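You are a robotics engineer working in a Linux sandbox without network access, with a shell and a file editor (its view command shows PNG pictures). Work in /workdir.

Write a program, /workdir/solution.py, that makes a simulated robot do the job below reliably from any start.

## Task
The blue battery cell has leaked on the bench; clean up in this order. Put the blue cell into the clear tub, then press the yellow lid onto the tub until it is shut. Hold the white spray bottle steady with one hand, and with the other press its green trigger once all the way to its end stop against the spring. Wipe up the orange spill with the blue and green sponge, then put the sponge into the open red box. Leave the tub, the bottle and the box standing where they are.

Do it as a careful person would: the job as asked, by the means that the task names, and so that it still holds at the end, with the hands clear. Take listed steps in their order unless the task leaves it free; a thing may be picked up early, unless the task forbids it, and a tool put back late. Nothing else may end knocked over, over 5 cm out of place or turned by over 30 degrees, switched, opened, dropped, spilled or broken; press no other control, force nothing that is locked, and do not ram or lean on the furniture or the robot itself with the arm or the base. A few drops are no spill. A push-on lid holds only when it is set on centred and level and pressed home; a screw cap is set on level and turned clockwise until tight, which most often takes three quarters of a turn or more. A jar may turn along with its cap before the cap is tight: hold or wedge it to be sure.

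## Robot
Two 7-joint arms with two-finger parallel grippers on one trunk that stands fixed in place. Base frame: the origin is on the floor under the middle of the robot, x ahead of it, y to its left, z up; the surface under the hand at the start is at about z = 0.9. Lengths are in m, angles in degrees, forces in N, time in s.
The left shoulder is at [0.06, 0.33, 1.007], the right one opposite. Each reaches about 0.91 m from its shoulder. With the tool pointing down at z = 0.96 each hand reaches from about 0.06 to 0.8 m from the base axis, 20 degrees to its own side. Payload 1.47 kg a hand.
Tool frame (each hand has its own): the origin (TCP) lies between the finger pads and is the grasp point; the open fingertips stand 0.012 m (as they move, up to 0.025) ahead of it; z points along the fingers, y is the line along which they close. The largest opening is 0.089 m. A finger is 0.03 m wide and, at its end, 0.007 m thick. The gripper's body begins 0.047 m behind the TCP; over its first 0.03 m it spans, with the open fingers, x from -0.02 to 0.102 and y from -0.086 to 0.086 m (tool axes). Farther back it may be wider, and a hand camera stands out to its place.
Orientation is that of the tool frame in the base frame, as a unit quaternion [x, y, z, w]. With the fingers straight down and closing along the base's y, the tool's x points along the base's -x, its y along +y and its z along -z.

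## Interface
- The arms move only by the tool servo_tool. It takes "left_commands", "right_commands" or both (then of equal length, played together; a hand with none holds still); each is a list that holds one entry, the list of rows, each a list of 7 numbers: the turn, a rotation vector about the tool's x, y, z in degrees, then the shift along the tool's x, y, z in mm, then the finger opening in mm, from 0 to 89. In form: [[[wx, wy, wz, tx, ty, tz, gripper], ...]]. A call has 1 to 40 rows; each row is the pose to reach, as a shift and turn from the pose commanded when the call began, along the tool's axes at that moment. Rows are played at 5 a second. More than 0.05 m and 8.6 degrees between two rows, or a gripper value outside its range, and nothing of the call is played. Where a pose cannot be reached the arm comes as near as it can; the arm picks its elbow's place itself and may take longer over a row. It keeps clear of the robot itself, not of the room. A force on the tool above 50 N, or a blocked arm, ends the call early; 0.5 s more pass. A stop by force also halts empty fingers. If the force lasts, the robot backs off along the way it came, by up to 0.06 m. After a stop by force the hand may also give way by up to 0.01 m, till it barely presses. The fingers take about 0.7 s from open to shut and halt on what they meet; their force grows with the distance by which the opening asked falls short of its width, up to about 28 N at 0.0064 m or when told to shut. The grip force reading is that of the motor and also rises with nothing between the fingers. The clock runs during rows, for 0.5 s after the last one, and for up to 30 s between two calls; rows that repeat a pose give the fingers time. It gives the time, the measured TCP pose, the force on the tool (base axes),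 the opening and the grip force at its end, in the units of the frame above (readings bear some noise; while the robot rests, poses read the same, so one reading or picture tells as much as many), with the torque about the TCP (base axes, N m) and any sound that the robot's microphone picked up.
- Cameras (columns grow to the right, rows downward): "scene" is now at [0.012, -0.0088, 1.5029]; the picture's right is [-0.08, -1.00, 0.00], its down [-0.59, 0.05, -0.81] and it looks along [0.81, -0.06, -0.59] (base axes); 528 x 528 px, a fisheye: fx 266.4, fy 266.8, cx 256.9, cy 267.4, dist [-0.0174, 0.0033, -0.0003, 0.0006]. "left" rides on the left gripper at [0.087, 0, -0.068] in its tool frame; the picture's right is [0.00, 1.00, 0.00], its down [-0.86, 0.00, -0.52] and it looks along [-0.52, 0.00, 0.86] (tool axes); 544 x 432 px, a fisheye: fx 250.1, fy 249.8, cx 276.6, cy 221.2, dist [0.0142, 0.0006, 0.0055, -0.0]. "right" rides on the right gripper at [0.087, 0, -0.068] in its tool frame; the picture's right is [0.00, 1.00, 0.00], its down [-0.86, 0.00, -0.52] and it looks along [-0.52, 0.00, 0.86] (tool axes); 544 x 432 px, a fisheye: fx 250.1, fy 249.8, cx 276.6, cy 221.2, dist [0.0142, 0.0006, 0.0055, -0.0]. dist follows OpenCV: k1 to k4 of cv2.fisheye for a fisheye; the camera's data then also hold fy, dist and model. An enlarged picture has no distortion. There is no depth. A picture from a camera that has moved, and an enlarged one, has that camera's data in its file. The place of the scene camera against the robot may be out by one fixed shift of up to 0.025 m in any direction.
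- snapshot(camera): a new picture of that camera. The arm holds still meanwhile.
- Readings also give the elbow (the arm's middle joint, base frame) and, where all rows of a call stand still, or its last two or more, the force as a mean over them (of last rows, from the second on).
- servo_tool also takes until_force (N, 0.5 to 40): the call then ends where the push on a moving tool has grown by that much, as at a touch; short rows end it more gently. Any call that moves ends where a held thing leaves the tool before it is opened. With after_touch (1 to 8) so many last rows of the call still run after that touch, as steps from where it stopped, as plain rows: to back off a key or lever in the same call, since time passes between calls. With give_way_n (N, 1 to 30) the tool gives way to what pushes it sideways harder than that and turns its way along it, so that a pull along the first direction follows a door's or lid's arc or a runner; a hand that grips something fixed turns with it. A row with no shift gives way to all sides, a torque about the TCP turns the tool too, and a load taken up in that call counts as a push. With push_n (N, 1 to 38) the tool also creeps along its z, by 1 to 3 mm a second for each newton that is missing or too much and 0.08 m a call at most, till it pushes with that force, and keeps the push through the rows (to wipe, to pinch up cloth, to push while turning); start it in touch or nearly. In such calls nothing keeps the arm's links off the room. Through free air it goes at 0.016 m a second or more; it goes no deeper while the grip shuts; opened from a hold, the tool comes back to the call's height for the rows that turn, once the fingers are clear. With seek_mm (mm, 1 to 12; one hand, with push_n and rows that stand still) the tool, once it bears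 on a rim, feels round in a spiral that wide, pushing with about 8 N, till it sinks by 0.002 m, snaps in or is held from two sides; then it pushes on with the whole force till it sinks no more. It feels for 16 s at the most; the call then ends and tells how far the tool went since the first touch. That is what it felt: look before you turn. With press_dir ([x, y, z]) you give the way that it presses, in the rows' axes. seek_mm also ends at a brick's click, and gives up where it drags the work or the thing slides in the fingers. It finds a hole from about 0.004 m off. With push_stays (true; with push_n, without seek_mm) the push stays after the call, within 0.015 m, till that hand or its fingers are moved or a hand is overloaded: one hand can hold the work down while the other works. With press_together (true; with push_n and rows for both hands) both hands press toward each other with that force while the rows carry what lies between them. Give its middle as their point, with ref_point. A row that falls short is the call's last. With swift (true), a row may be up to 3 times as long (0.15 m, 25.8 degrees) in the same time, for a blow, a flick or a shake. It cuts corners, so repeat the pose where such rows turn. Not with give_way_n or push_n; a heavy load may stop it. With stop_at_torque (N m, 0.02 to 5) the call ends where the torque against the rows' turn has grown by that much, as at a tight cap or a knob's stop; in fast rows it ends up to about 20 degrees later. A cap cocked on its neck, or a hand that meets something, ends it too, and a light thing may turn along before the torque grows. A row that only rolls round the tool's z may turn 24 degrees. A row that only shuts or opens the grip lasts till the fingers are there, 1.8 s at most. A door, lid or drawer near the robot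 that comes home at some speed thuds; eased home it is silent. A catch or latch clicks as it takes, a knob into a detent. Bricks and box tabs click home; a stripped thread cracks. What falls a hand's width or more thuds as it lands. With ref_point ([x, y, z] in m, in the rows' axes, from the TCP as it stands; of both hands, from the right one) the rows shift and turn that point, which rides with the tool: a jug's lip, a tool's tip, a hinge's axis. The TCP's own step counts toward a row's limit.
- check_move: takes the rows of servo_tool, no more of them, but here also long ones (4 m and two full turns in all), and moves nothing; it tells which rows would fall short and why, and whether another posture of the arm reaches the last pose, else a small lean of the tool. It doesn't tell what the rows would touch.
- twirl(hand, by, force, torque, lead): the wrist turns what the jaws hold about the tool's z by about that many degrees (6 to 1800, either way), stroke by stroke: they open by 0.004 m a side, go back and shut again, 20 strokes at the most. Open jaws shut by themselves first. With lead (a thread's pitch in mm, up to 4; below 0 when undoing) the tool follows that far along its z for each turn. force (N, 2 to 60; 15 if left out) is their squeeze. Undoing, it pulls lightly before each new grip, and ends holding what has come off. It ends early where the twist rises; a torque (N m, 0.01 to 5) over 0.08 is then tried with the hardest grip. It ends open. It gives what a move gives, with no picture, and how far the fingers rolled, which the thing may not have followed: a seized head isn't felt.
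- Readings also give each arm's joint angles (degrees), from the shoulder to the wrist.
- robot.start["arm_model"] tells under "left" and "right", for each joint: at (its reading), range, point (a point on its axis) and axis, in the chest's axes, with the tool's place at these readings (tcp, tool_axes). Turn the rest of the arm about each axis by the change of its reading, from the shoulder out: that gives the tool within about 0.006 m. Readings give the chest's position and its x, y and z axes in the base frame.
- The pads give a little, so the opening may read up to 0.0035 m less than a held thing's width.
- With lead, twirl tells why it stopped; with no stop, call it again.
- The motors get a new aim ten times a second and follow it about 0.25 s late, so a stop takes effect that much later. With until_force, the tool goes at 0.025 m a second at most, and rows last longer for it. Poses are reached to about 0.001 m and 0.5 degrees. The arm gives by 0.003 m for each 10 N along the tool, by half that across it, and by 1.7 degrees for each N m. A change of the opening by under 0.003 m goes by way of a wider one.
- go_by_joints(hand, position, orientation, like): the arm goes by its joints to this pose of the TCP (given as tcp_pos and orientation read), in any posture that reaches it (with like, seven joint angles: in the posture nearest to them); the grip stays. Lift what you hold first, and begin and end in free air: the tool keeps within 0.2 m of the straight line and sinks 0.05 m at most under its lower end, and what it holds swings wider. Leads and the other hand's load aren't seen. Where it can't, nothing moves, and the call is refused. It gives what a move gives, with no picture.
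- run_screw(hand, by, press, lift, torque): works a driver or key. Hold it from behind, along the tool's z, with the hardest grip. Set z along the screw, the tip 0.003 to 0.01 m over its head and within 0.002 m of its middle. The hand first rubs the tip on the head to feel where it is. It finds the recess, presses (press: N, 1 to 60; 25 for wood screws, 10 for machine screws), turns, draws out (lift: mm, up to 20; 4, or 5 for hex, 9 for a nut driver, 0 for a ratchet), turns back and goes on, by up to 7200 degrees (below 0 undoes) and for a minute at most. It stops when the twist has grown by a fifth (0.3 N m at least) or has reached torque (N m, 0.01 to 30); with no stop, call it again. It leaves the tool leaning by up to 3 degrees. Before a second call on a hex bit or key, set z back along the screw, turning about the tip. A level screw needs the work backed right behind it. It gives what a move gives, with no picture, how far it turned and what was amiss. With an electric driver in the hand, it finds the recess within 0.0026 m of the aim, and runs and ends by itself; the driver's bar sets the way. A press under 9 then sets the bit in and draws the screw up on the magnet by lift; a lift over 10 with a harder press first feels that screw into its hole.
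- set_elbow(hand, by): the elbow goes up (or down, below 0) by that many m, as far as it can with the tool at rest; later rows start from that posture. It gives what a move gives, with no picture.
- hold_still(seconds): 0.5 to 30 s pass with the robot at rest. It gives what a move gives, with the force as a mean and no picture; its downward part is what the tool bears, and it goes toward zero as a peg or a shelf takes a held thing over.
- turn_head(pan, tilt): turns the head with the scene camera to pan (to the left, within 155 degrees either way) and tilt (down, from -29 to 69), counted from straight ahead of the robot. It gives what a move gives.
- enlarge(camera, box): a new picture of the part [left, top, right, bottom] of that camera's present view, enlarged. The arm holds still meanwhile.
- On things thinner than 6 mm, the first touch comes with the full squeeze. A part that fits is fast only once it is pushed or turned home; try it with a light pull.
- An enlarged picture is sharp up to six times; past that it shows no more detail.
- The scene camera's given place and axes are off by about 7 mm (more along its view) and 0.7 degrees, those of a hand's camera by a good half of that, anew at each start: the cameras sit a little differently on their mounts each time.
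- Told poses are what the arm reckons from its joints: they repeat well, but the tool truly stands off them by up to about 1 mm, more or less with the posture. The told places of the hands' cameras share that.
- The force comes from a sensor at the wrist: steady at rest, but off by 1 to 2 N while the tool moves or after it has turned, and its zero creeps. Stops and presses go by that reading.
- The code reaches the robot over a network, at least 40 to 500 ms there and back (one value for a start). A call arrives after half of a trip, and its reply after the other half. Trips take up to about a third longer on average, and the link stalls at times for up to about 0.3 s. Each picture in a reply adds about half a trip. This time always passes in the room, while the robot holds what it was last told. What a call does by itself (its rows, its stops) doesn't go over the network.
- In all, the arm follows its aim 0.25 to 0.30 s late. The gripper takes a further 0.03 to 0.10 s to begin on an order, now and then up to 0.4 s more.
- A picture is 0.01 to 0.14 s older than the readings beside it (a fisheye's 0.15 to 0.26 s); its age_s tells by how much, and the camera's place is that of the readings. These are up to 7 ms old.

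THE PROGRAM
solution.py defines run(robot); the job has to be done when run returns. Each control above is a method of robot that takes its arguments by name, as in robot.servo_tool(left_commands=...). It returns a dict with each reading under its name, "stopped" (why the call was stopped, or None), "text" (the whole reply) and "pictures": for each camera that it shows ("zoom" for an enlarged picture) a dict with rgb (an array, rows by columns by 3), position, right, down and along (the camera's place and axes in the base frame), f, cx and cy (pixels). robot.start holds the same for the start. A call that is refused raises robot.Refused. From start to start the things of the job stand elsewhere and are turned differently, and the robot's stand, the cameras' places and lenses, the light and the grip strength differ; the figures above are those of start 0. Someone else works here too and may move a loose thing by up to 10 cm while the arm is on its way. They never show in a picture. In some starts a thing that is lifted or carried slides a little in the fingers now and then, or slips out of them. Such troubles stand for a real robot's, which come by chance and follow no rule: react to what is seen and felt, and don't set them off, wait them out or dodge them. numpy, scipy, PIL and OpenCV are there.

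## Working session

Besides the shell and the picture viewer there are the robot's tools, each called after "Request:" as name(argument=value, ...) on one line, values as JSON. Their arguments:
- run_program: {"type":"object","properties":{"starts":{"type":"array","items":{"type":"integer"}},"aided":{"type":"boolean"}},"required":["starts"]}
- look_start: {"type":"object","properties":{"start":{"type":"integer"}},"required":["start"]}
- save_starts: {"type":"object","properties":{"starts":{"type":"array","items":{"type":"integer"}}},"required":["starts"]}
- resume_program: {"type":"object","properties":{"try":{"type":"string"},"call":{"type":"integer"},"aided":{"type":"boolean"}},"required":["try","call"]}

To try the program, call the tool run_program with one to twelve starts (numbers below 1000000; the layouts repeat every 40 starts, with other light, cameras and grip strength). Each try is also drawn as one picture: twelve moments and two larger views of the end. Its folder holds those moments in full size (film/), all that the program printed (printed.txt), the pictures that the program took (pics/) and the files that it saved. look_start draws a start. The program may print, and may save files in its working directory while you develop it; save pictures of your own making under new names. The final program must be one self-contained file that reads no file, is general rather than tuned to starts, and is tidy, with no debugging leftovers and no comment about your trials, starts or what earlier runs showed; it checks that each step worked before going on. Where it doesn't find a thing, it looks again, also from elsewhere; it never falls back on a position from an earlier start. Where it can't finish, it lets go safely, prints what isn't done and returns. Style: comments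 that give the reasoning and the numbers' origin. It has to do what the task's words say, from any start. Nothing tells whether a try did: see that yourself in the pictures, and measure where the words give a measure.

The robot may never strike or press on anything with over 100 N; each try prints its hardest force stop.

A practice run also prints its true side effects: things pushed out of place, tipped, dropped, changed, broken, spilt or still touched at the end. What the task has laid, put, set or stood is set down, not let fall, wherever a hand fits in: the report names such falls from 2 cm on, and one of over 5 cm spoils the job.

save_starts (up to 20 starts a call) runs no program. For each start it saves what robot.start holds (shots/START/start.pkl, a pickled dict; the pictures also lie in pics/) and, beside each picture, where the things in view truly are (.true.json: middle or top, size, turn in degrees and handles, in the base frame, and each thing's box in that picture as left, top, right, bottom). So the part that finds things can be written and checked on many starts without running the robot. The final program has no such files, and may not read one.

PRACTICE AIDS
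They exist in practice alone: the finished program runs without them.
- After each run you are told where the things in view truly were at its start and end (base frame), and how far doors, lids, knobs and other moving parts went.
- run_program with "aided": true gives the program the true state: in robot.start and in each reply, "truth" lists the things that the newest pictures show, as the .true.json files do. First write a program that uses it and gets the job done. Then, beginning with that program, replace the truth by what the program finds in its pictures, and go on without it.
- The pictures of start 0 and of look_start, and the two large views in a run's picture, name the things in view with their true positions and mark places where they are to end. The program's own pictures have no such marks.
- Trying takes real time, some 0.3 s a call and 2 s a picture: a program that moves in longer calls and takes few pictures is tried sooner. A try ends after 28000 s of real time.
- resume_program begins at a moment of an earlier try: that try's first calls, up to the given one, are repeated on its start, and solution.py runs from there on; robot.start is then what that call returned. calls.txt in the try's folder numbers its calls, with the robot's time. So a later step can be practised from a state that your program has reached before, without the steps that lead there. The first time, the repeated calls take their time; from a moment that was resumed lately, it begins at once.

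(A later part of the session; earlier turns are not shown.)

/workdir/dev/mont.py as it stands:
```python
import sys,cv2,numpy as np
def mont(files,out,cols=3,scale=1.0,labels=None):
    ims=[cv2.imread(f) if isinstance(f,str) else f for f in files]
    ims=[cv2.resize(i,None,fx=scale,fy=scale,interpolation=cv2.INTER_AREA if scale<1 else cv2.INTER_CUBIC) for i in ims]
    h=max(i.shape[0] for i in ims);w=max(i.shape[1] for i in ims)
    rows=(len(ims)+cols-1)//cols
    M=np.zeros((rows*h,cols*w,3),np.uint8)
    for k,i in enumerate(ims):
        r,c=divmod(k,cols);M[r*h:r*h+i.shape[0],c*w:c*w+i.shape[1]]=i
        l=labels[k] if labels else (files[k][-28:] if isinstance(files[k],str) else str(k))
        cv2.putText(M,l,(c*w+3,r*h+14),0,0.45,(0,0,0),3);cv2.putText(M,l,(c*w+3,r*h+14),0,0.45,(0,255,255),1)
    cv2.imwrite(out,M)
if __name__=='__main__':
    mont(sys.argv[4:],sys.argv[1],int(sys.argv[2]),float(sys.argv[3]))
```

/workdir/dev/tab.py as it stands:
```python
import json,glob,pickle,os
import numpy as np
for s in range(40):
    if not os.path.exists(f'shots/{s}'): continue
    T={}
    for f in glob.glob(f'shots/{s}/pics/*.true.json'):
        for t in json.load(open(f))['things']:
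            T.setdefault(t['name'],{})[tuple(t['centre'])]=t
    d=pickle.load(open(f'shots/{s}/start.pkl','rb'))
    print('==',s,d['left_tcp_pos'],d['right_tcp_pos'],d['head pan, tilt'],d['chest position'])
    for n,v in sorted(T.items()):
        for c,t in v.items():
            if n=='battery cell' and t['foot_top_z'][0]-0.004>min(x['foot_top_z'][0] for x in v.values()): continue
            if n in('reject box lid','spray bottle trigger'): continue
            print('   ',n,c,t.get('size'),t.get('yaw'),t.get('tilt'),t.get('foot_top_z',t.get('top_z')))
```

View /workdir/dev/m.png

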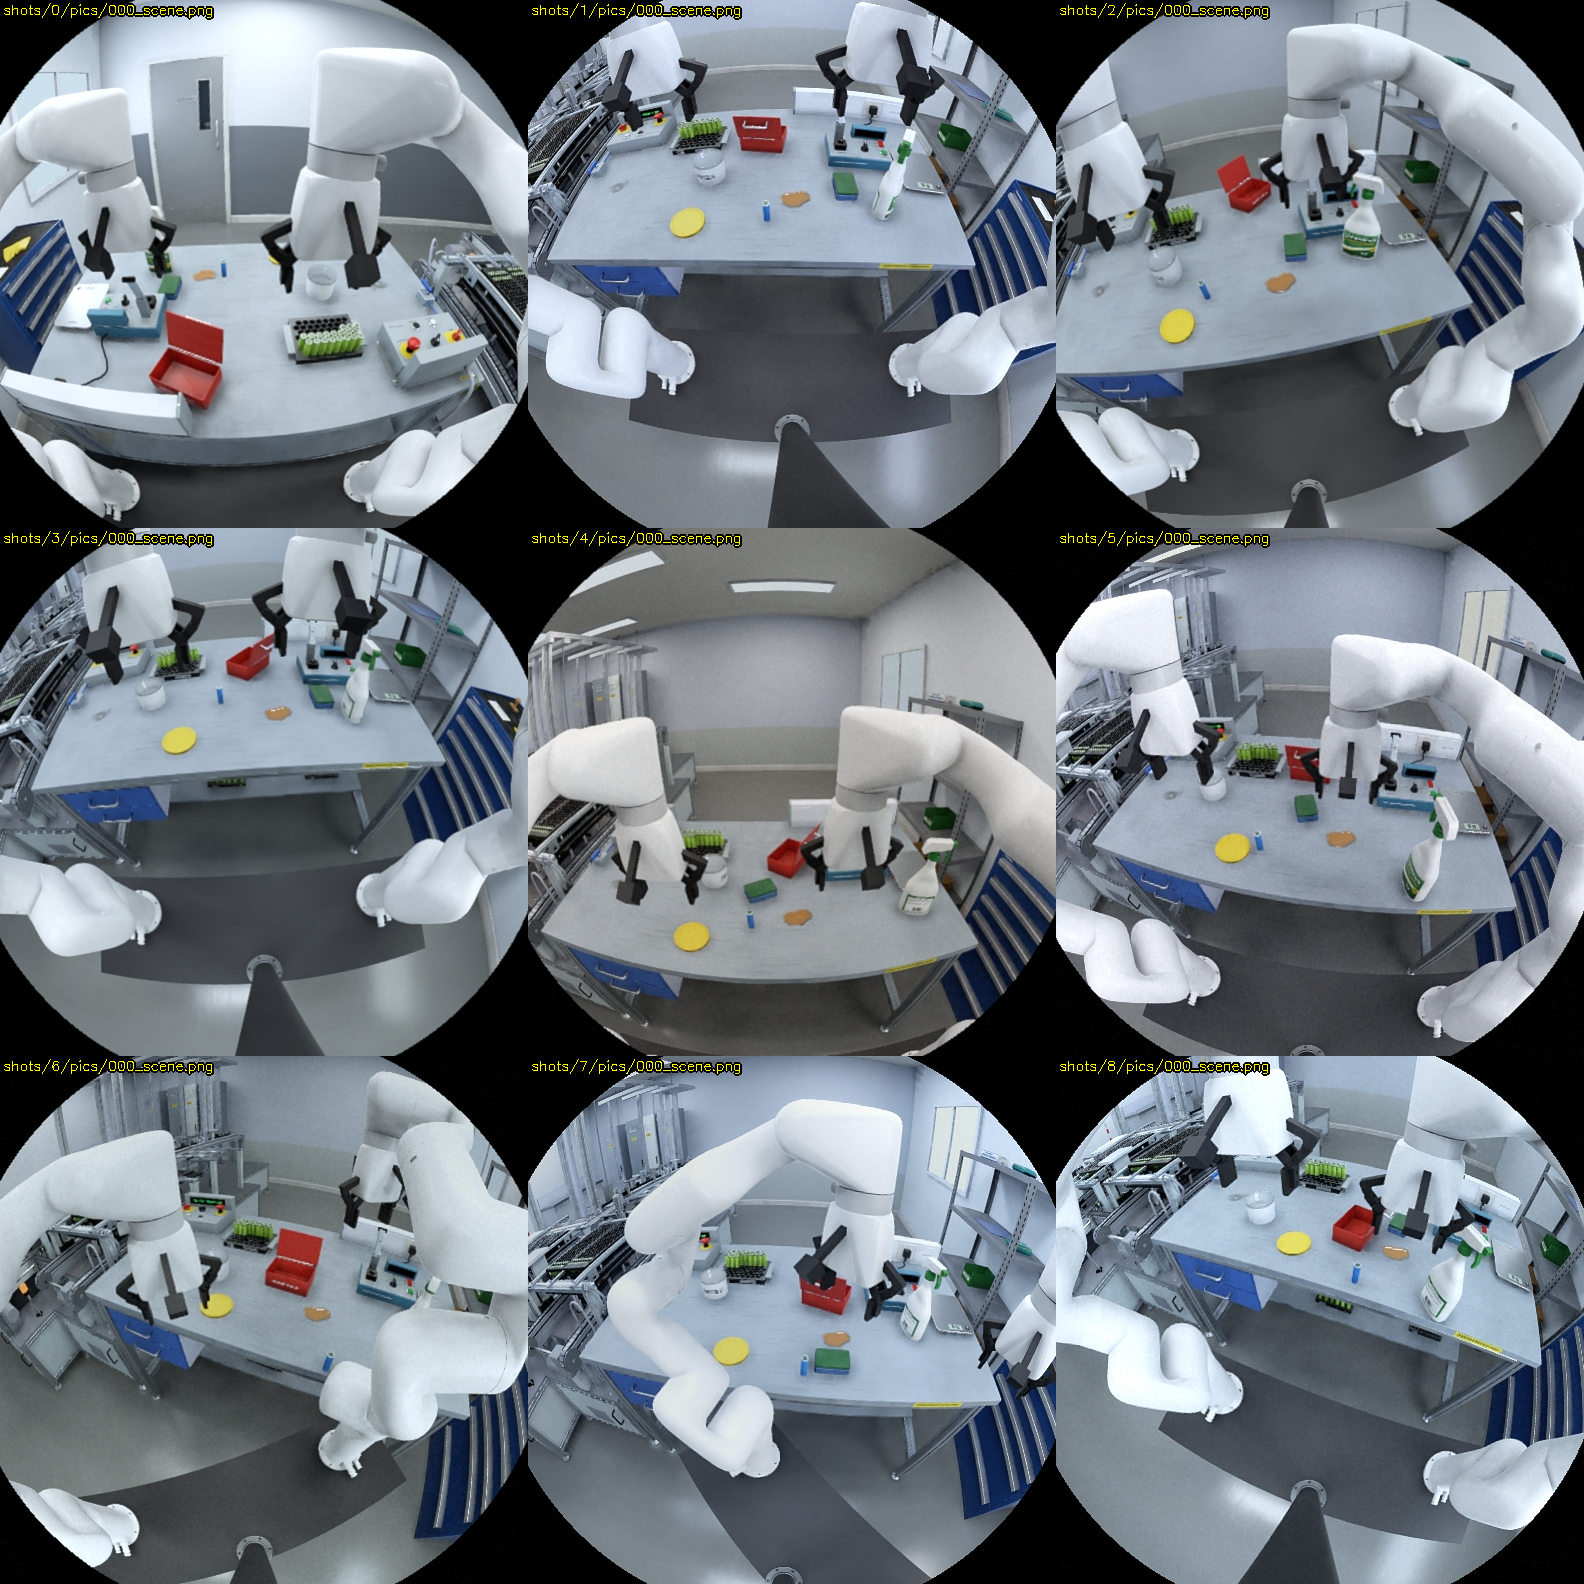

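```bash
cd /workdir; python3 dev/tab.py | tail -n +146 | grep -E "==|battery|sponge|reject|tub|spray" | sed 's/None//g; s/\[0.018.*0.065\]//; s/\[0.15, 0.1, 0.06\]//; s/\[0.098.*0.082\]//; s/\[0.111.*0.27\]//; s/\[0.106.*0.01\]//; s/0 \[0.9, .*//' | tr -d '\n' | sed 's/==/\n==/g; s/  */ /g'; python3 dev/mont.py dev/m.png 4 0.75 shots/{9,10,11,12,14,15,16,17,18,19,20,21,22,23,24,25}/pics/000_scene.png;  python3 dev/mont.py dev/m2.png 4 0.75 shots/{26,27,28,29,30,31,32,33,34,35,36,37,38,39}/pics/000_scene.png
```

```text
== 20 [0.3338, 0.2062, 1.235] [0.3859, -0.067, 1.1961] [-22.6, 56.0] [0.0001, -0.0, 1.0069] battery cell (0.558, 0.06, 0.932) -171.0 cleaning sponge (0.648, 0.057, 0.916) 0.932 reject box (0.909, -0.051, 0.93) -125.0 sample tub (0.599, 0.273, 0.941) 18.0 spray bottle (0.553, -0.326, 1.035) 178.0 tub lid (0.47, 0.25, 0.905) -90.0 
== 21 [0.3157, 0.053, 1.2699] [0.3224, -0.2225, 1.2881] [-9.2, 53.9] [0.0001, -0.0001, 1.0072] battery cell (0.637, -0.054, 0.932) 98.0 cleaning sponge (0.599, 0.1, 0.916) 0.932 reject box (0.294, 0.036, 0.93) -29.0 sample tub (0.815, -0.433, 0.941) 54.0 spray bottle (0.733, 0.191, 1.035) 178.0 
== 22 [0.2724, 0.1689, 1.2975] [0.3798, -0.0951, 1.2311] [3.4, 23.0] [-0.0003, 0.0, 1.0071] battery cell (0.638, 0.06, 0.932) 117.0 cleaning sponge (0.643, -0.203, 0.916) 0.932 reject box (0.826, 0.061, 0.93) 2.0 sample tub (0.633, 0.436, 0.941) 4.0 spray bottle (0.508, -0.19, 1.035) -31.0 tub lid (0.47, 0.25, 0.905) -90.0 
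== 23 [0.3126, 0.2365, 1.1951] [0.3916, -0.0224, 1.174] [-3.0, 65.9] [-0.0, 0.0002, 1.007] battery cell (0.257, 0.17, 0.932) -130.0 cleaning sponge (0.61, 0.077, 0.916) 0.932 reject box (0.825, 0.106, 0.93) -81.0 sample tub (0.459, 0.182, 0.941) 114.0 spray bottle (0.269, -0.151, 1.035) -41.0 tub lid (0.32, 0.3, 0.905) -90.0 
== 24 [0.321, 0.2243, 1.261] [0.3194, -0.0248, 1.1731] [-9.0, 56.6] [0.0, 0.0001, 1.0071] battery cell (0.378, -0.006, 0.932) -57.0 cleaning sponge (0.641, -0.111, 0.916) 0.932 reject box (0.749, 0.107, 0.93) -25.0 sample tub (0.627, 0.508, 0.941) -82.0 spray bottle (0.482, -0.361, 1.035) -163.0 tub lid (0.47, 0.3, 0.905) -90.0 
== 25 [0.3774, 0.1022, 1.1731] [0.2896, -0.1373, 1.2764] [-14.3, 33.4] [0.0, -0.0001, 1.007] battery cell (0.379, 0.07, 0.932) -27.0 cleaning sponge (0.593, -0.257, 0.916) 0.932 reject box (0.872, -0.049, 0.93) 60.0 sample tub (0.56, 0.083, 0.941) -147.0 spray bottle (0.337, -0.457, 1.035) -78.0 tub lid (0.42, 0.2, 0.905) -90.0 
== 26 [0.3279, 0.2143, 1.2669] [0.3181, -0.0389, 1.2455] [-15.4, 32.4] [0.0001, -0.0002, 1.007] battery cell (0.6, 0.108, 0.932) 179.0 cleaning sponge (0.575, -0.255, 0.916) 0.932 reject box (0.798, -0.022, 0.93) -135.0 sample tub (0.61, 0.335, 0.941) 76.0 spray bottle (0.384, -0.102, 1.035) 83.0 tub lid (0.42, 0.25, 0.905) -90.0 
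== 27 [0.3137, 0.2346, 1.2177] [0.318, -0.0396, 1.173] [0.1, 43.0] [-0.0, 0.0001, 1.0068] battery cell (0.579, 0.077, 0.932) 113.0 cleaning sponge (0.634, -0.275, 0.916) 0.932 reject box (0.832, 0.016, 0.93) -117.0 sample tub (0.729, 0.375, 0.941) 120.0 spray bottle (0.509, -0.216, 1.035) 152.0 tub lid (0.47, 0.3, 0.905) -90.0 
== 28 [0.3343, 0.2037, 1.2467] [0.3155, -0.0551, 1.2373] [4.7, 32.4] [0.0002, -0.0001, 1.0072] battery cell (0.57, 0.129, 0.932) 150.0 cleaning sponge (0.549, -0.282, 0.916) 0.932 reject box (0.912, 0.096, 0.93) 3.0 sample tub (0.583, 0.343, 0.941) 58.0 spray bottle (0.427, -0.38, 1.035) 76.0 tub lid (0.37, 0.25, 0.905) -90.0 
== 29 [0.3157, 0.2317, 1.2415] [0.3873, -0.0559, 1.2551] [7.5, 23.4] [-0.0, -0.0, 1.007] battery cell (0.429, 0.06, 0.932) 157.0 cleaning sponge (0.584, -0.234, 0.916) 0.932 reject box (0.669, 0.077, 0.93) 123.0 sample tub (0.546, 0.322, 0.941) 6.0 spray bottle (0.454, -0.232, 1.035) 90.0 tub lid (0.42, 0.3, 0.905) -90.0 
== 30 [0.3037, 0.2474, 1.2196] [0.3918, -0.0075, 1.1729] [-8.4, 50.2] [-0.0002, 0.0001, 1.007] battery cell (0.44, 0.193, 0.932) 15.0 cleaning sponge (0.488, -0.043, 0.916) 0.932 reject box (0.813, 0.097, 0.93) -159.0 sample tub (0.514, 0.363, 0.941) 150.0 spray bottle (0.254, -0.152, 1.035) 149.0 tub lid (0.32, 0.4, 0.905) -90.0 
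== 31 [0.2855, 0.1444, 1.3018] [0.3087, -0.087, 1.2631] [-20.7, 34.9] [0.0001, -0.0001, 1.0069] battery cell (0.522, -0.002, 0.932) 10.0 cleaning sponge (0.828, -0.035, 0.916) 0.932 reject box (0.831, 0.117, 0.93) 50.0 sample tub (0.759, 0.296, 0.941) -169.0 spray bottle (0.64, -0.256, 1.035) 47.0 
== 32 [0.3189, 0.227, 1.286] [0.3798, -0.0964, 1.2077] [16.5, 49.6] [-0.0001, -0.0, 1.007] battery cell (0.432, -0.009, 0.932) 104.0 cleaning sponge (0.549, 0.113, 0.916) 0.932 reject box (0.871, 0.029, 0.93) -73.0 sample tub (0.717, 0.323, 0.941) 150.0 spray bottle (0.484, -0.14, 1.035) 6.0 tub lid (0.47, 0.3, 0.905) -90.0 
== 33 [0.2987, 0.1163, 1.2773] [0.3333, -0.2057, 1.2332] [0.9, 35.2] [0.0001, -0.0, 1.007] battery cell (0.373, -0.017, 0.932) 106.0 cleaning sponge (0.615, -0.33, 0.916) 0.932 reject box (0.804, 0.006, 0.93) 30.0 sample tub (0.567, 0.037, 0.941) 18.0 spray bottle (0.457, -0.208, 1.035) 143.0 tub lid (0.47, 0.2, 0.905) -90.0 
== 34 [0.3784, 0.1009, 1.2202] [0.2957, -0.2564, 1.2057] [0.9, 44.9] [-0.0002, -0.0001, 1.0069] battery cell (0.515, -0.324, 0.932) -68.0 cleaning sponge (0.444, -0.179, 0.916) 0.932 reject box (0.844, -0.227, 0.93) 130.0 sample tub (0.41, 0.184, 0.941) -46.0 spray bottle (0.368, -0.422, 1.035) 91.0 tub lid (0.32, 0.0, 0.905) -90.0 
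== 35 [0.3336, 0.2062, 1.2462] [0.3187, -0.0299, 1.2061] [8.0, 52.9] [-0.0001, -0.0001, 1.0069] battery cell (0.697, 0.129, 0.932) 105.0 cleaning sponge (0.675, -0.065, 0.916) 0.932 reject box (0.56, 0.15, 0.93) 173.0 sample tub (0.67, 0.293, 0.941) 121.0 spray bottle (0.561, -0.237, 1.035) 70.0 tub lid (0.47, 0.3, 0.905) -90.0 
== 36 [0.3447, 0.1877, 1.236] [0.3785, -0.1007, 1.1732] [-18.8, 35.7] [0.0001, 0.0001, 1.0071] battery cell (0.461, -0.016, 0.932) 161.0 cleaning sponge (0.596, -0.26, 0.916) 0.932 reject box (0.858, -0.086, 0.93) 64.0 sample tub (0.602, 0.374, 0.941) -125.0 spray bottle (0.387, -0.495, 1.035) 79.0 tub lid (0.42, 0.2, 0.905) -90.0 
== 37 [0.3177, 0.2287, 1.2056] [0.3857, -0.0687, 1.1734] [12.1, 36.4] [0.0, -0.0, 1.0069] battery cell (0.525, 0.111, 0.932) 24.0 cleaning sponge (0.709, -0.045, 0.916) 0.932 reject box (0.748, 0.103, 0.93) 153.0 sample tub (0.589, 0.421, 0.941) -113.0 spray bottle (0.473, -0.331, 1.035) 30.0 tub lid (0.42, 0.25, 0.905) -90.0 
== 38 [0.2941, 0.127, 1.2656] [0.3062, -0.0936, 1.2564] [2.3, 21.7] [-0.0, -0.0001, 1.007] battery cell (0.557, 0.119, 0.932) -40.0 cleaning sponge (0.756, -0.176, 0.916) 0.932 reject box (0.9, -0.08, 0.93) 48.0 sample tub (0.481, 0.307, 0.941) 107.0 spray bottle (0.555, -0.362, 1.035) -166.0 tub lid (0.42, 0.1, 0.905) -90.0 
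== 39 [0.3565, 0.1626, 1.2463] [0.3527, -0.1713, 1.2124] [-25.9, 36.7] [-0.0001, -0.0001, 1.007] battery cell (0.521, -0.146, 0.932) 71.0 cleaning sponge (0.734, -0.044, 0.916) 0.932 reject box (0.869, -0.056, 0.93) -97.0 sample tub (0.743, 0.191, 0.941) -151.0 spray bottle (0.491, -0.323, 1.035) 126.0 tub lid (0.52, 0.25, 0.905) -90.0 
```

View /workdir/dev/m.png

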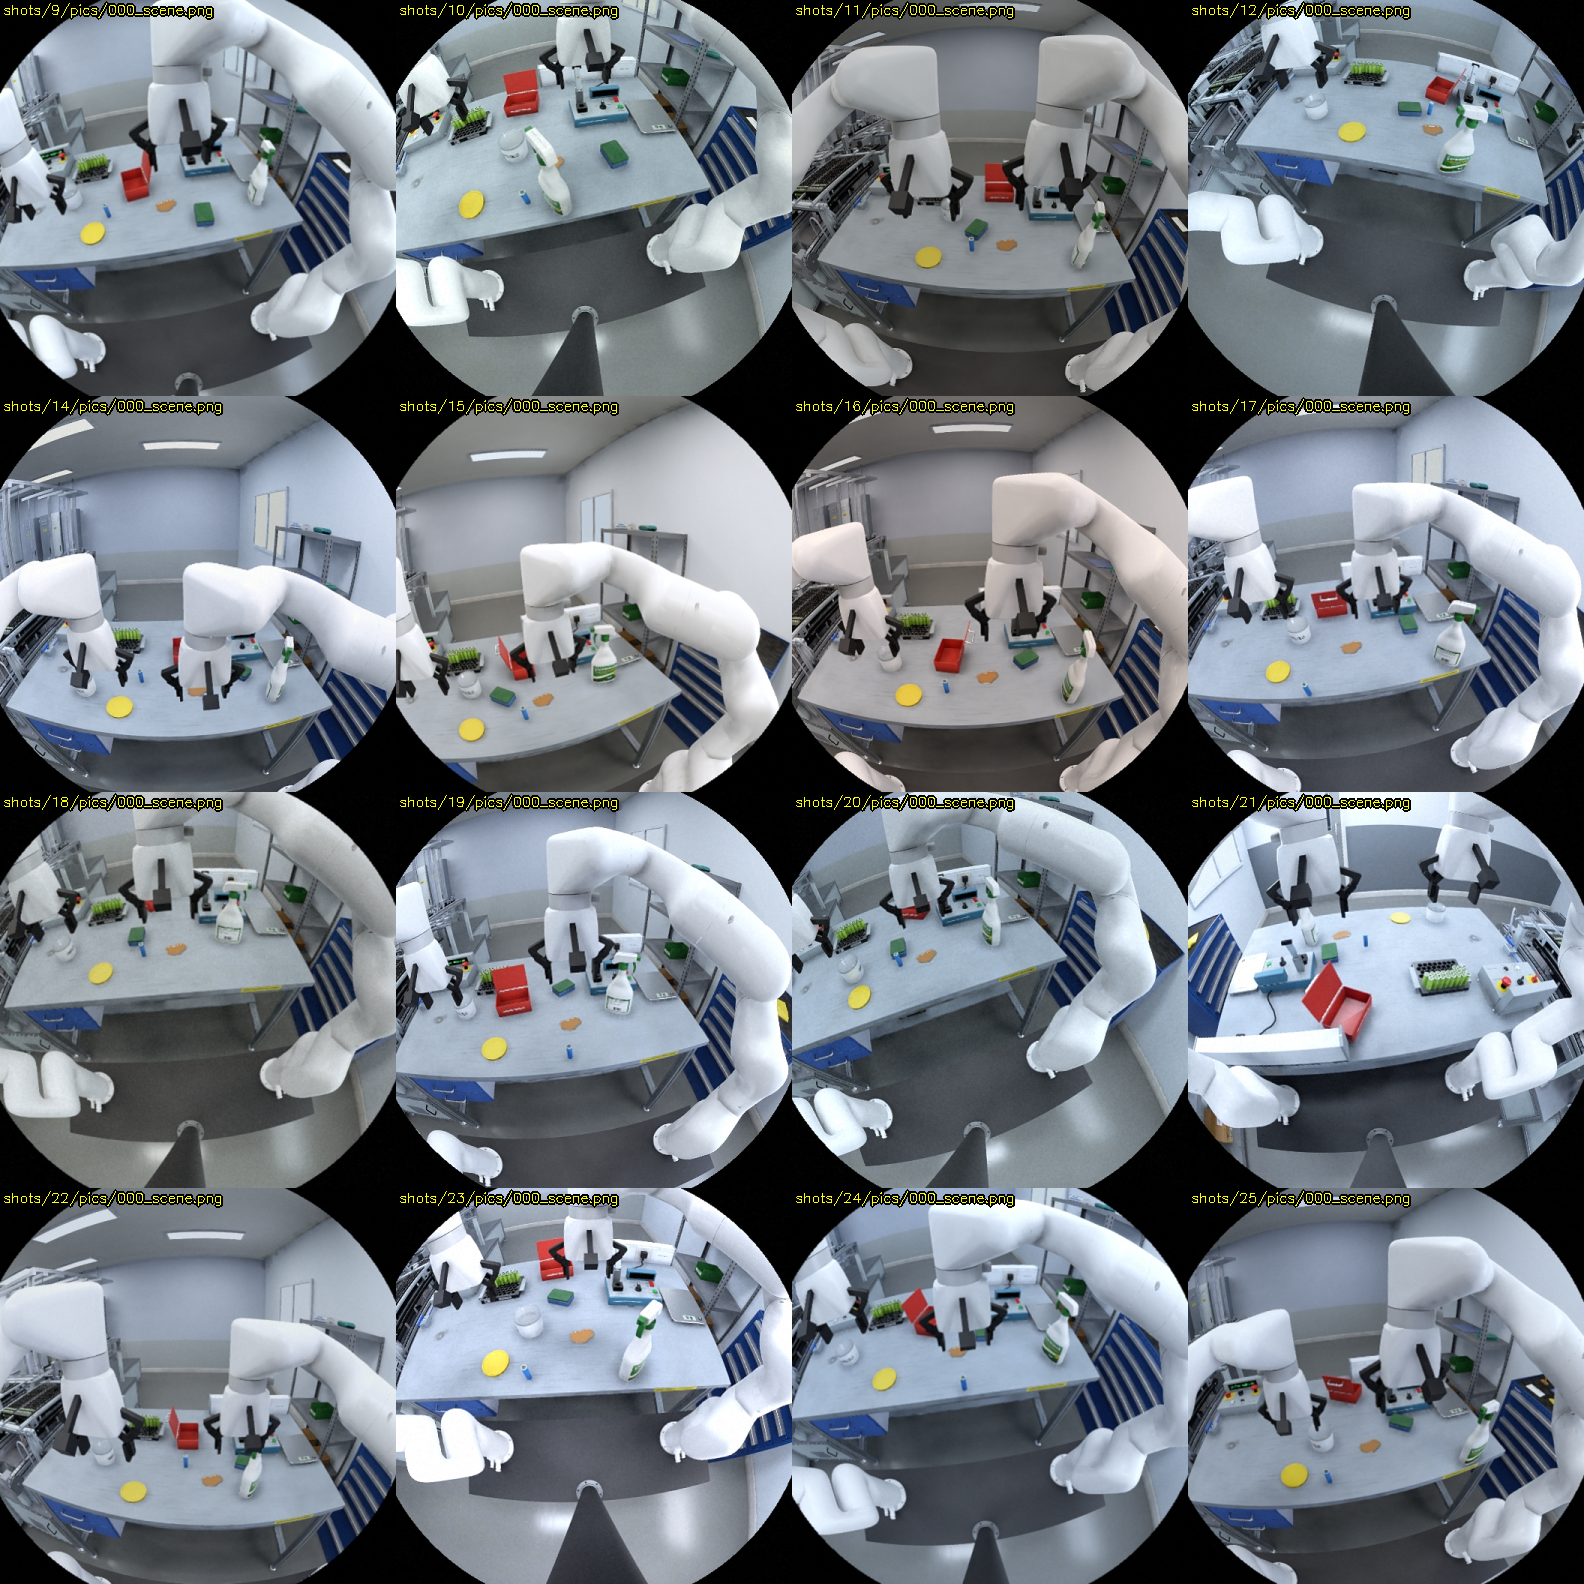

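View /workdir/dev/m2.png

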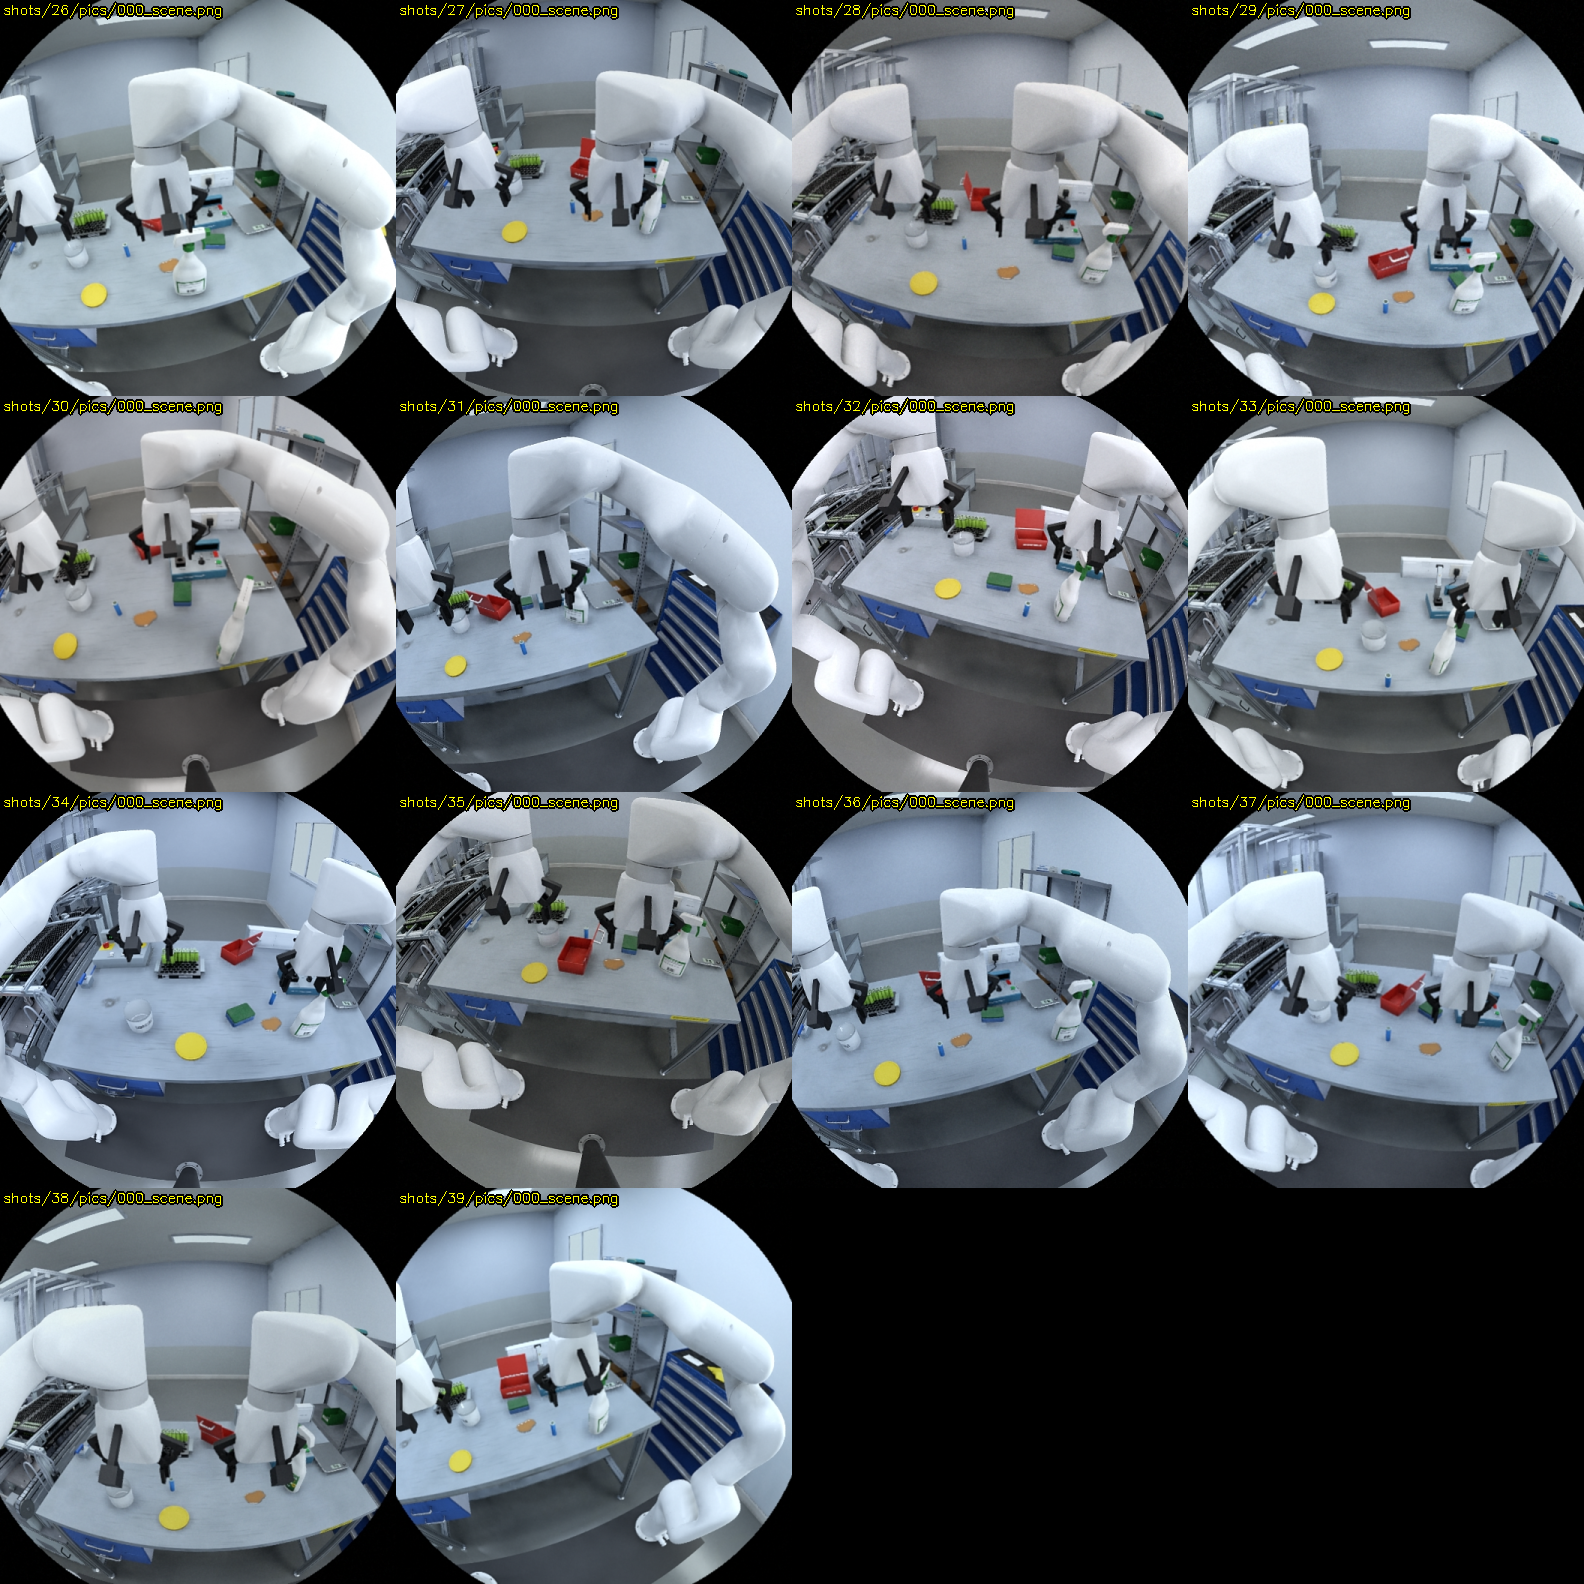

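```bash
cd /workdir; cat > dev/lib0.py <<'E'
import numpy as np, cv2, time, pickle, json
from scipy.spatial.transform import Rotation as Rot
np.set_printoptions(precision=4,suppress=True,linewidth=150)
def unit(v):
    v=np.asarray(v,float); return v/np.linalg.norm(v)
def frame(z,y):
    z=unit(z); y=np.asarray(y,float); y=unit(y-z*(y@z)); return np.column_stack([np.cross(y,z),y,z])
def tool(az,tilt=0,roll=0):
    """fingers lean by tilt from straight down toward azimuth az; camera on the upper side when roll=180"""
    a,t=np.radians(az),np.radians(tilt)
    z=np.array([np.cos(a)*np.sin(t),np.sin(a)*np.sin(t),-np.cos(t)])
    return frame(z,[-np.sin(a),np.cos(a),0])@Rot.from_euler('z',roll,degrees=True).as_matrix()
class B:
    def __init__(s,robot):
        s.r=robot; s.last=robot.start; s.grip={h:robot.start[h+'_grip_width']*1000 for h in('left','right')}; s.n=0
        s.truth={}; s.upd(robot.start)
    def upd(s,r):
        if 'left_tcp_pos' in r: s.last=r
        tr=r.get('truth')
        if tr:
            for t in (tr['things'] if isinstance(tr,dict) and 'things' in tr else tr):
                if t['name']=='battery cell' and t['foot_top_z'][0]>0.9075 and t['foot_top_z'][0]<0.909: continue
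                s.truth[t['name']]=t
        return r
    def pose(s,h): return np.array(s.last[h+'_tcp_pos']),Rot.from_quat(s.last[h+'_orientation']).as_matrix()
    def rows(s,h,p,R,g,step=0.04,astep=8):
        p0,R0=s.pose(h); d=R0.T@(np.array(p)-p0); w=Rot.from_matrix(R0.T@R).as_rotvec(degrees=True)
        n=int(max(1,np.ceil(np.linalg.norm(d)/step),np.ceil(np.linalg.norm(w)/astep))); n=min(n,40)
        return [[*(w*k/n),*(d*1000*k/n),g] for k in range(1,n+1)]
    def move(s,h,p=None,R=None,g=None,step=0.04,hold=0,tag='',**kw):
        p0,R0=s.pose(h); p=p0 if p is None else p; R=R0 if R is None else R
        if g is not None: s.grip[h]=g
        rows=s.rows(h,p,R,min(89,s.grip[h]),step); rows=(rows+[rows[-1]]*hold)[:40]
        t=time.time()
        r=s.upd(s.r.servo_tool(**{h+'_commands':[[[float(x) for x in w] for w in rows]]},**kw))
        s.show(h,r,tag,p); return r
    def show(s,h,r,tag='',p=None):
        print(tag,h,'t',r['t'],'p',r[h+'_tcp_pos'],'err',None if p is None else np.round((np.array(r[h+'_tcp_pos'])-p)*1000,1),'F',r[h+'_force'],'T',r[h+'_wrist_torque'],'w',r[h+'_grip_width'],r[h+'_finger_force'],'q',r[h+'_joint angles'],'stop',r['stopped'],'pics',list(r.get('pictures',{})),'snd',r.get('sound'),flush=True)
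    def goj(s,h,p,R,like=None):
        kw={} if like is None else {'like':[float(x) for x in like]}
        try:
            r=s.upd(s.r.go_by_joints(hand=h,position=[float(x) for x in p],orientation=[float(x) for x in Rot.from_matrix(R).as_quat()],**kw)); s.show(h,r,'goj',p); return r
        except s.r.Refused as e: print('refused',e)
def project(pic,P):
    d=np.atleast_2d(P)-pic['position']; x=d@pic['right'];y=d@pic['down'];z=d@pic['along']
    if pic.get('model')=='fisheye':
        r=np.hypot(x,y)+1e-12; th=np.arctan2(r,z); k=pic['dist']; t2=th*th
        s=th*(1+t2*(k[0]+t2*(k[1]+t2*(k[2]+t2*k[3]))))/r
    else: s=1/z
    return np.column_stack([pic['cx']+pic['f']*x*s,pic['cy']+pic.get('fy',pic['f'])*y*s])
def zoom(b,cam,pic,P,half):
    u,v=project(pic,P)[0]
    return b.upd(b.r.enlarge(camera=cam,box=[int(u-half),int(v-half),int(u+half),int(v+half)]))
E
cat > dev/e1.py <<'E'
def run(robot):
    b=B(robot); print(robot.start.get('truth').__class__, list(b.truth))
    T=b.truth
    lid=np.array(T['tub lid']['centre']); tub=np.array(T['sample tub']['centre']); bot=np.array(T['spray bottle']['centre'])
    print(T['spray bottle'],T.get('spray bottle trigger'))
    t=time.time()
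    r=b.move('left',lid+[-0.03,0,0.10],tool(0)); print(r['text']); print(list(r)); print(time.time()-t)
    r=b.upd(robot.snapshot(camera='left')); print(r['text']); pic=r['pictures']['left']
    r=zoom(b,'left',pic,lid,110); print(r['text']); print({k:v for k,v in r['pictures']['zoom'].items() if k!='rgb'})
    r=b.move('left',tub+[-0.06,0,0.14],tool(0))
    r=b.upd(robot.snapshot(camera='left')); pic=r['pictures']['left']
    zoom(b,'left',pic,tub,110)
    r=b.move('left',lid+[-0.12,0,0.03],tool(0,10))
    r=b.upd(robot.snapshot(camera='left')); pic=r['pictures']['left']
    zoom(b,'left',pic,lid,80)
    r=b.move('left',[0.3,0.4,1.25],tool(0))
    r=b.move('right',[0.42,-0.08,1.2],tool(-75,20))
    r=b.move('right',[0.42,-0.12,1.1],tool(-75,40))
    r=b.upd(robot.snapshot(camera='right')); pic=r['pictures']['right']
    zoom(b,'right',pic,bot+[0,0,0.09],70)
    r=b.upd(robot.turn_head(pan=-25,tilt=40)); print(r['text'])
    r=b.upd(robot.snapshot(camera='scene')); pic=r['pictures']['scene']
    zoom(b,'scene',pic,bot+[0,0,0.0],70)
    zoom(b,'scene',pic,lid,44)
    print(robot.check_move(left_commands=[[[0,0,0,-700,0,200,50]]])['text'])
E
cat dev/lib0.py dev/e1.py > solution.py
```

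```text
(no output)
```

Request:
run_program(starts=[1], aided=true)

```text
start 1: the program ran to its end; ended at 20 s after 19 calls; force stops 0; side effects: pad was laid on the spill, not wiped over it; picture: runs/003_start1/film.png
truly, at the start (base frame, m): battery cell middle [0.43, 0.075, 0.932], turned 102.0 degrees; sample tub middle [0.614, 0.265, 0.941], turned -109.0 degrees; spray bottle middle [0.485, -0.258, 1.035], turned -28.0 degrees; spray bottle trigger middle [0.452, -0.241, 1.125], turned to -0.0 degrees (shut 0.0, open 20.0); cleaning sponge middle [0.555, -0.15, 0.916]; reject box middle [0.793, 0.108, 0.93], turned 81.0 degrees; tub lid middle [0.42, 0.3, 0.905], turned -90.0 degrees
truly, at the end (base frame, m): battery cell middle [0.43, 0.075, 0.932], turned 102.0 degrees; sample tub middle [0.614, 0.265, 0.941], turned -109.0 degrees; spray bottle middle [0.485, -0.258, 1.035], turned -28.0 degrees; spray bottle trigger middle [0.452, -0.241, 1.125], turned to -0.0 degrees (shut 0.0, open 20.0); cleaning sponge middle [0.555, -0.15, 0.916]; reject box middle [0.793, 0.108, 0.93], turned 81.0 degrees; mode dial middle [0.71, -0.235, 0.962], turned to -0.0 degrees (shut -55.0, open 55.0); sprung contact pin middle [0.765, -0.15, 1.075], slid to -0.0 (shut 0.0, open 0.003); contact arm middle [0.776, -0.15, 1.075], turned to 108.0 degrees (shut 0.0, open 108.0); start button middle [0.7, -0.303, 0.955], slid to -0.0 (shut 0.0, open 0.004); cell analyser middle [0.735, -0.22, 0.961], turned -90.0 degrees; tub lid middle [0.42, 0.3, 0.905], turned -90.0 degrees; reject box lid middle [0.724, 0.118, 1.015], turned to 105.0 degrees (shut 0.0, open 105.0); analyser power switch middle [0.752, -0.303, 0.956], turned to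 9.0 degrees (shut 9.0, open -9.0)
truly, parts that move: spray bottle trigger turns from 0 (shut) to 20 (open) degrees: -0 at the start, -0 to -0 on the way, -0 at the end; reject box lid turns from 0 (shut) to 105 (open) degrees: 105 at the start, 105 to 105 on the way, 105 at the end; upper bench drawer slides from 0 (shut) to 290 (open) mm: 0 at the start, 0 to 0 on the way, 0 at the end; lower bench drawer slides from 0 (shut) to 290 (open) mm: 0 at the start, 0 to 0 on the way, 0 at the end; contact arm turns from 0 (shut) to 108 (open) degrees: 108 at the start, 108 to 108 on the way, 108 at the end; mode dial turns from -55 (shut) to 55 (open) degrees: -0 at the start, -0 to -0 on the way, -0 at the end; start button slides from 0 (shut) to 4 (open) mm: -0 at the start, -0 to -0 on the way, -0 at the end; analyser power switch turns from 9 (shut) to -9 (open) degrees: 9 at the start, 9 to 9 on the way, 9 at the end
dth', 'left_finger_force', 'left_joint angles', 'left_elbow', 'right_tcp_pos', 'right_orientation', 'right_force', 'right_wrist_torque', 'right_grip_width', 'right_finger_force', 'right_joint angles', 'right_elbow', "left joints allow a turn about the tool's z of", 'chest position', 'chest axes', 'head pan, tilt', 'truth', 'pictures']
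3.233607292175293
taken
2.12 times; it has an f, cx and cy of its own
{'position': array([0.3031, 0.3004, 1.0736]), 'right': array([0.0005, 1.    , 0.0005]), 'down': array([ 0.8547, -0.0007,  0.5191]), 'along': array([ 0.5191,  0.0002, -0.8547]), 'f': 529.1, 'cx': 273.6, 'cy': 230.6, 'age_s': 0.216}
 left t 4.8 p [0.5545, 0.2657, 1.0828] err [0.5 0.7 1.8] F [0.1, -0.2, 0.3] T [0.01, 0.0, 0.0] w 0.0887 0.1 q [116.6, -30.9, -86.9, 91.1, -30.8, 90.8, -150.2] stop None pics [] snd None
 left t 8.1 p [0.3012, 0.2997, 0.9322] err [ 1.2 -0.3 -2.8] F [0.0, -0.1, 0.3] T [0.01, 0.02, 0.01] w 0.0887 0.0 q [55.5, -75.1, -38.4, 165.2, -44.8, 79.5, -132.5] stop None pics [] snd None
 left t 11.5 p [0.301, 0.3997, 1.2506] err [ 1.  -0.3  0.6] F [0.4, -0.3, 0.1] T [0.04, 0.04, -0.01] w 0.0887 0.1 q [64.9, -46.9, -30.3, 93.4, -27.0, 126.2, -153.8] stop None pics [] snd None
 right t 14.3 p [0.4192, -0.0804, 1.2012] err [-0.8 -0.4  1.2] F [0.0, -0.7, -0.3] T [0.1, 0.02, 0.01] w 0.0887 0.1 q [35.6, 5.6, 11.2, 71.8, -19.6, 112.2, -64.2] stop None pics [] snd None
 right t 15.7 p [0.42, -0.1202, 1.0992] err [ 0.  -0.2 -0.8] F [0.0, -0.3, -0.4] T [0.0, -0.01, 0.01] w 0.0887 0.0 q [37.2, 1.9, 12.9, 98.0, -33.0, 103.4, -55.9] stop None pics [] snd None
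t: 18.0
left_tcp_pos: [0.301, 0.3996, 1.2506]
left_orientation: [0.002, 1.0, 0.002, -0.003]
left_force: [0.2, 0.0, 0.1]
left_wrist_torque: [0.01, 0.03, 0.0]
left_grip_width: 0.0887
left_finger_force: 0.1
left_joint angles: [64.9, -46.8, -30.3, 93.4, -27.0, 126.3, -153.8]
left_elbow: [0.0071, 0.506, 1.2409]
right_tcp_pos: [0.4202, -0.1198, 1.099]
right_orientation: [0.572, 0.746, -0.207, 0.27]
right_force: [0.0, -0.1, -0.7]
right_wrist_torque: [-0.03, 0.0, 0.0]
right_grip_width: 0.0887
right_finger_force: 0.1
right_joint angles: [37.2, 1.9, 12.9, 98.0, -33.0, 103.3, -56.0]
right_elbow: [0.101, -0.2839, 1.298]
chest position: [-0.0, 0.0, 1.007]
chest axes: [[1.0, 0.0, 0.0], [0.0, 1.0, 0.0], [0.0, 0.0, 1.0]]
head pan, tilt: [-25.0, 40.0]
left hand would fall short: row 1 (row 1: joint 7 at its end (1 is at the shoulder); short by 0.365 m and 0.0 degrees; no clear posture reaches the last pose from here)
```

```bash
cd /workdir; ls runs/003_start1 runs/003_start1/pics runs/003_start1/film; head -c 2500 runs/003_start1/printed.txt; cat runs/003_start1/calls.txt | cut -c1-150; python3 dev/mont.py dev/m.png 3 1 runs/003_start1/pics/*zoom.png
```

```text
runs/003_start1:
calls.txt
film
film.png
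pics
printed.txt
solution.py

runs/003_start1/film:
00_0s.png
01_0s.png
02_5s.png
03_5s.png
04_12s.png
05_12s.png
06_18s.png
07_18s.png
08_18s.png
09_18s.png
10_20s.png
11_20s.png

runs/003_start1/pics:
000_left.json
000_left.png
000_right.json
000_right.png
000_scene.json
000_scene.png
002_left.json
002_left.png
003_zoom.json
003_zoom.png
005_left.json
005_left.png
007_zoom.json
007_zoom.png
009_left.json
009_left.png
010_zoom.json
010_zoom.png
015_right.json
015_right.png
016_zoom.json
016_zoom.png
019_scene.json
019_scene.png
020_zoom.json
020_zoom.png
021_zoom.json
021_zoom.png
<class 'list'> ['battery cell', 'sample tub', 'spray bottle', 'spray bottle trigger', 'cleaning sponge', 'reject box', 'tub lid']
{'name': 'spray bottle', 'centre': [0.485, -0.258, 1.035], 'size': [0.111, 0.058, 0.27], 'yaw': -28.0, 'tilt': 0, 'foot_top_z': [0.9, 1.17]} {'name': 'spray bottle trigger', 'centre': [0.452, -0.241, 1.125], 'handles': [[0.446, -0.238, 1.12]], 'moves': 'turns', 'axis': [-0.46, -0.89, 0.0], 'pivot': [0.456, -0.243, 1.148], 'now': -0.0, 'shut_open': [0.0, 20.0]}
 left t 2.3 p [0.3897, 0.2994, 1.0042] err [-0.3 -0.6 -0.8] F [-0.2, -0.3, 0.3] T [0.04, -0.02, 0.01] w 0.0887 0.1 q [74.9, -52.3, -50.1, 134.5, -37.4, 86.3, -138.5] stop None pics [] snd None
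t: 2.3
left_tcp_pos: [0.3897, 0.2994, 1.0042]
left_orientation: [0.001, 1.0, 0.0, -0.001]
left_force: [-0.2, -0.3, 0.3]
left_wrist_torque: [0.04, -0.02, 0.01]
left_grip_width: 0.0887
left_finger_force: 0.1
left_joint angles: [74.9, -52.3, -50.1, 134.5, -37.4, 86.3, -138.5]
left_elbow: [0.044, 0.545, 1.213]
right_tcp_pos: [0.3053, -0.0983, 1.2976]
right_orientation: [0.001, 1.0, -0.001, 0.0]
right_force: [0.0, 0.0, -0.1]
right_wrist_torque: [0.01, 0.0, -0.01]
right_grip_width: 0.0887
right_finger_force: 0.2
right_joint angles: [38.0, -9.2, 4.4, 68.8, 0.7, 120.4, -137.3]
right_elbow: [0.0609, -0.3239, 1.3049]
left joints allow a turn about the tool's z of: [80.0, -360.0]
chest position: [-0.0, -0.0001, 1.007]
chest axes: [[1.0, 0.0, 0.0], [0.0, 1.0, 0.0001], [0.0, -0.0001, 1.0]]
head pan, tilt: [1.2, 60.5]
['stopped', 'text', 't', 'left_tcp_pos', 'left_orientation', 'left_force', 'left_wrist_torque', 'left_grip_width', 'left_finger_force', 'left_joint angles', 'left_elbow', 'right_tcp_pos', 'right_orientation', 'right_force', 'right_wrist_torque', 'right_grip_width', 'right_finger_force', 'right_joint angles', 'right_elbow', "left joints allow a turn about the tool's z of", 'chest position', 'chest axes', 'head pan, tilt', 'truth', 'pictures']
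3.233607292175293
taken
2.12 times; it has an f, cx and cy of its own
{'position': array([0.3031, 0.3004, 1.0736]), 'right': array([0.0005, 1.    , 0.0005]), 'down': array([ 0.8547, -0.0007,  0.5191]), 'along': array([ 0.5191,  0.0002, -0.8547]), 'f': 529.1, 'cx': 273.6, 'cy': 230.6, 'age_s': 0.216}
 left t 4.8 p [0.5545, 0.2657, 1.0828] err [0.5 0.7 1.8] F [0.1, -0.2, 0.3] T [0.01, 0.0, 0.0] w 0.0887 0.1 q [116.6, -30.9, -86.9, 91.1, -30.8, 90.8, -150.2] stop None pics [] snd None
 left t 8.1 p [0.3012, 0.2997, 0.9322] err [ 1.2 -0.3 -2.8] F [0.1 2.3 s servo_tool
2 2.5 s snapshot
3 2.9 s enlarge
4 4.8 s servo_tool
5 5.2 s snapshot
6 5.6 s enlarge
7 8.1 s servo_tool
8 8.4 s snapshot
9 8.8 s enlarge
10 11.5 s servo_tool
11 14.3 s servo_tool
12 15.7 s servo_tool
13 16.0 s snapshot
14 16.4 s enlarge
15 18.0 s turn_head
16 18.3 s snapshot
17 18.7 s enlarge
18 19.1 s enlarge
19 19.5 s check_move
```

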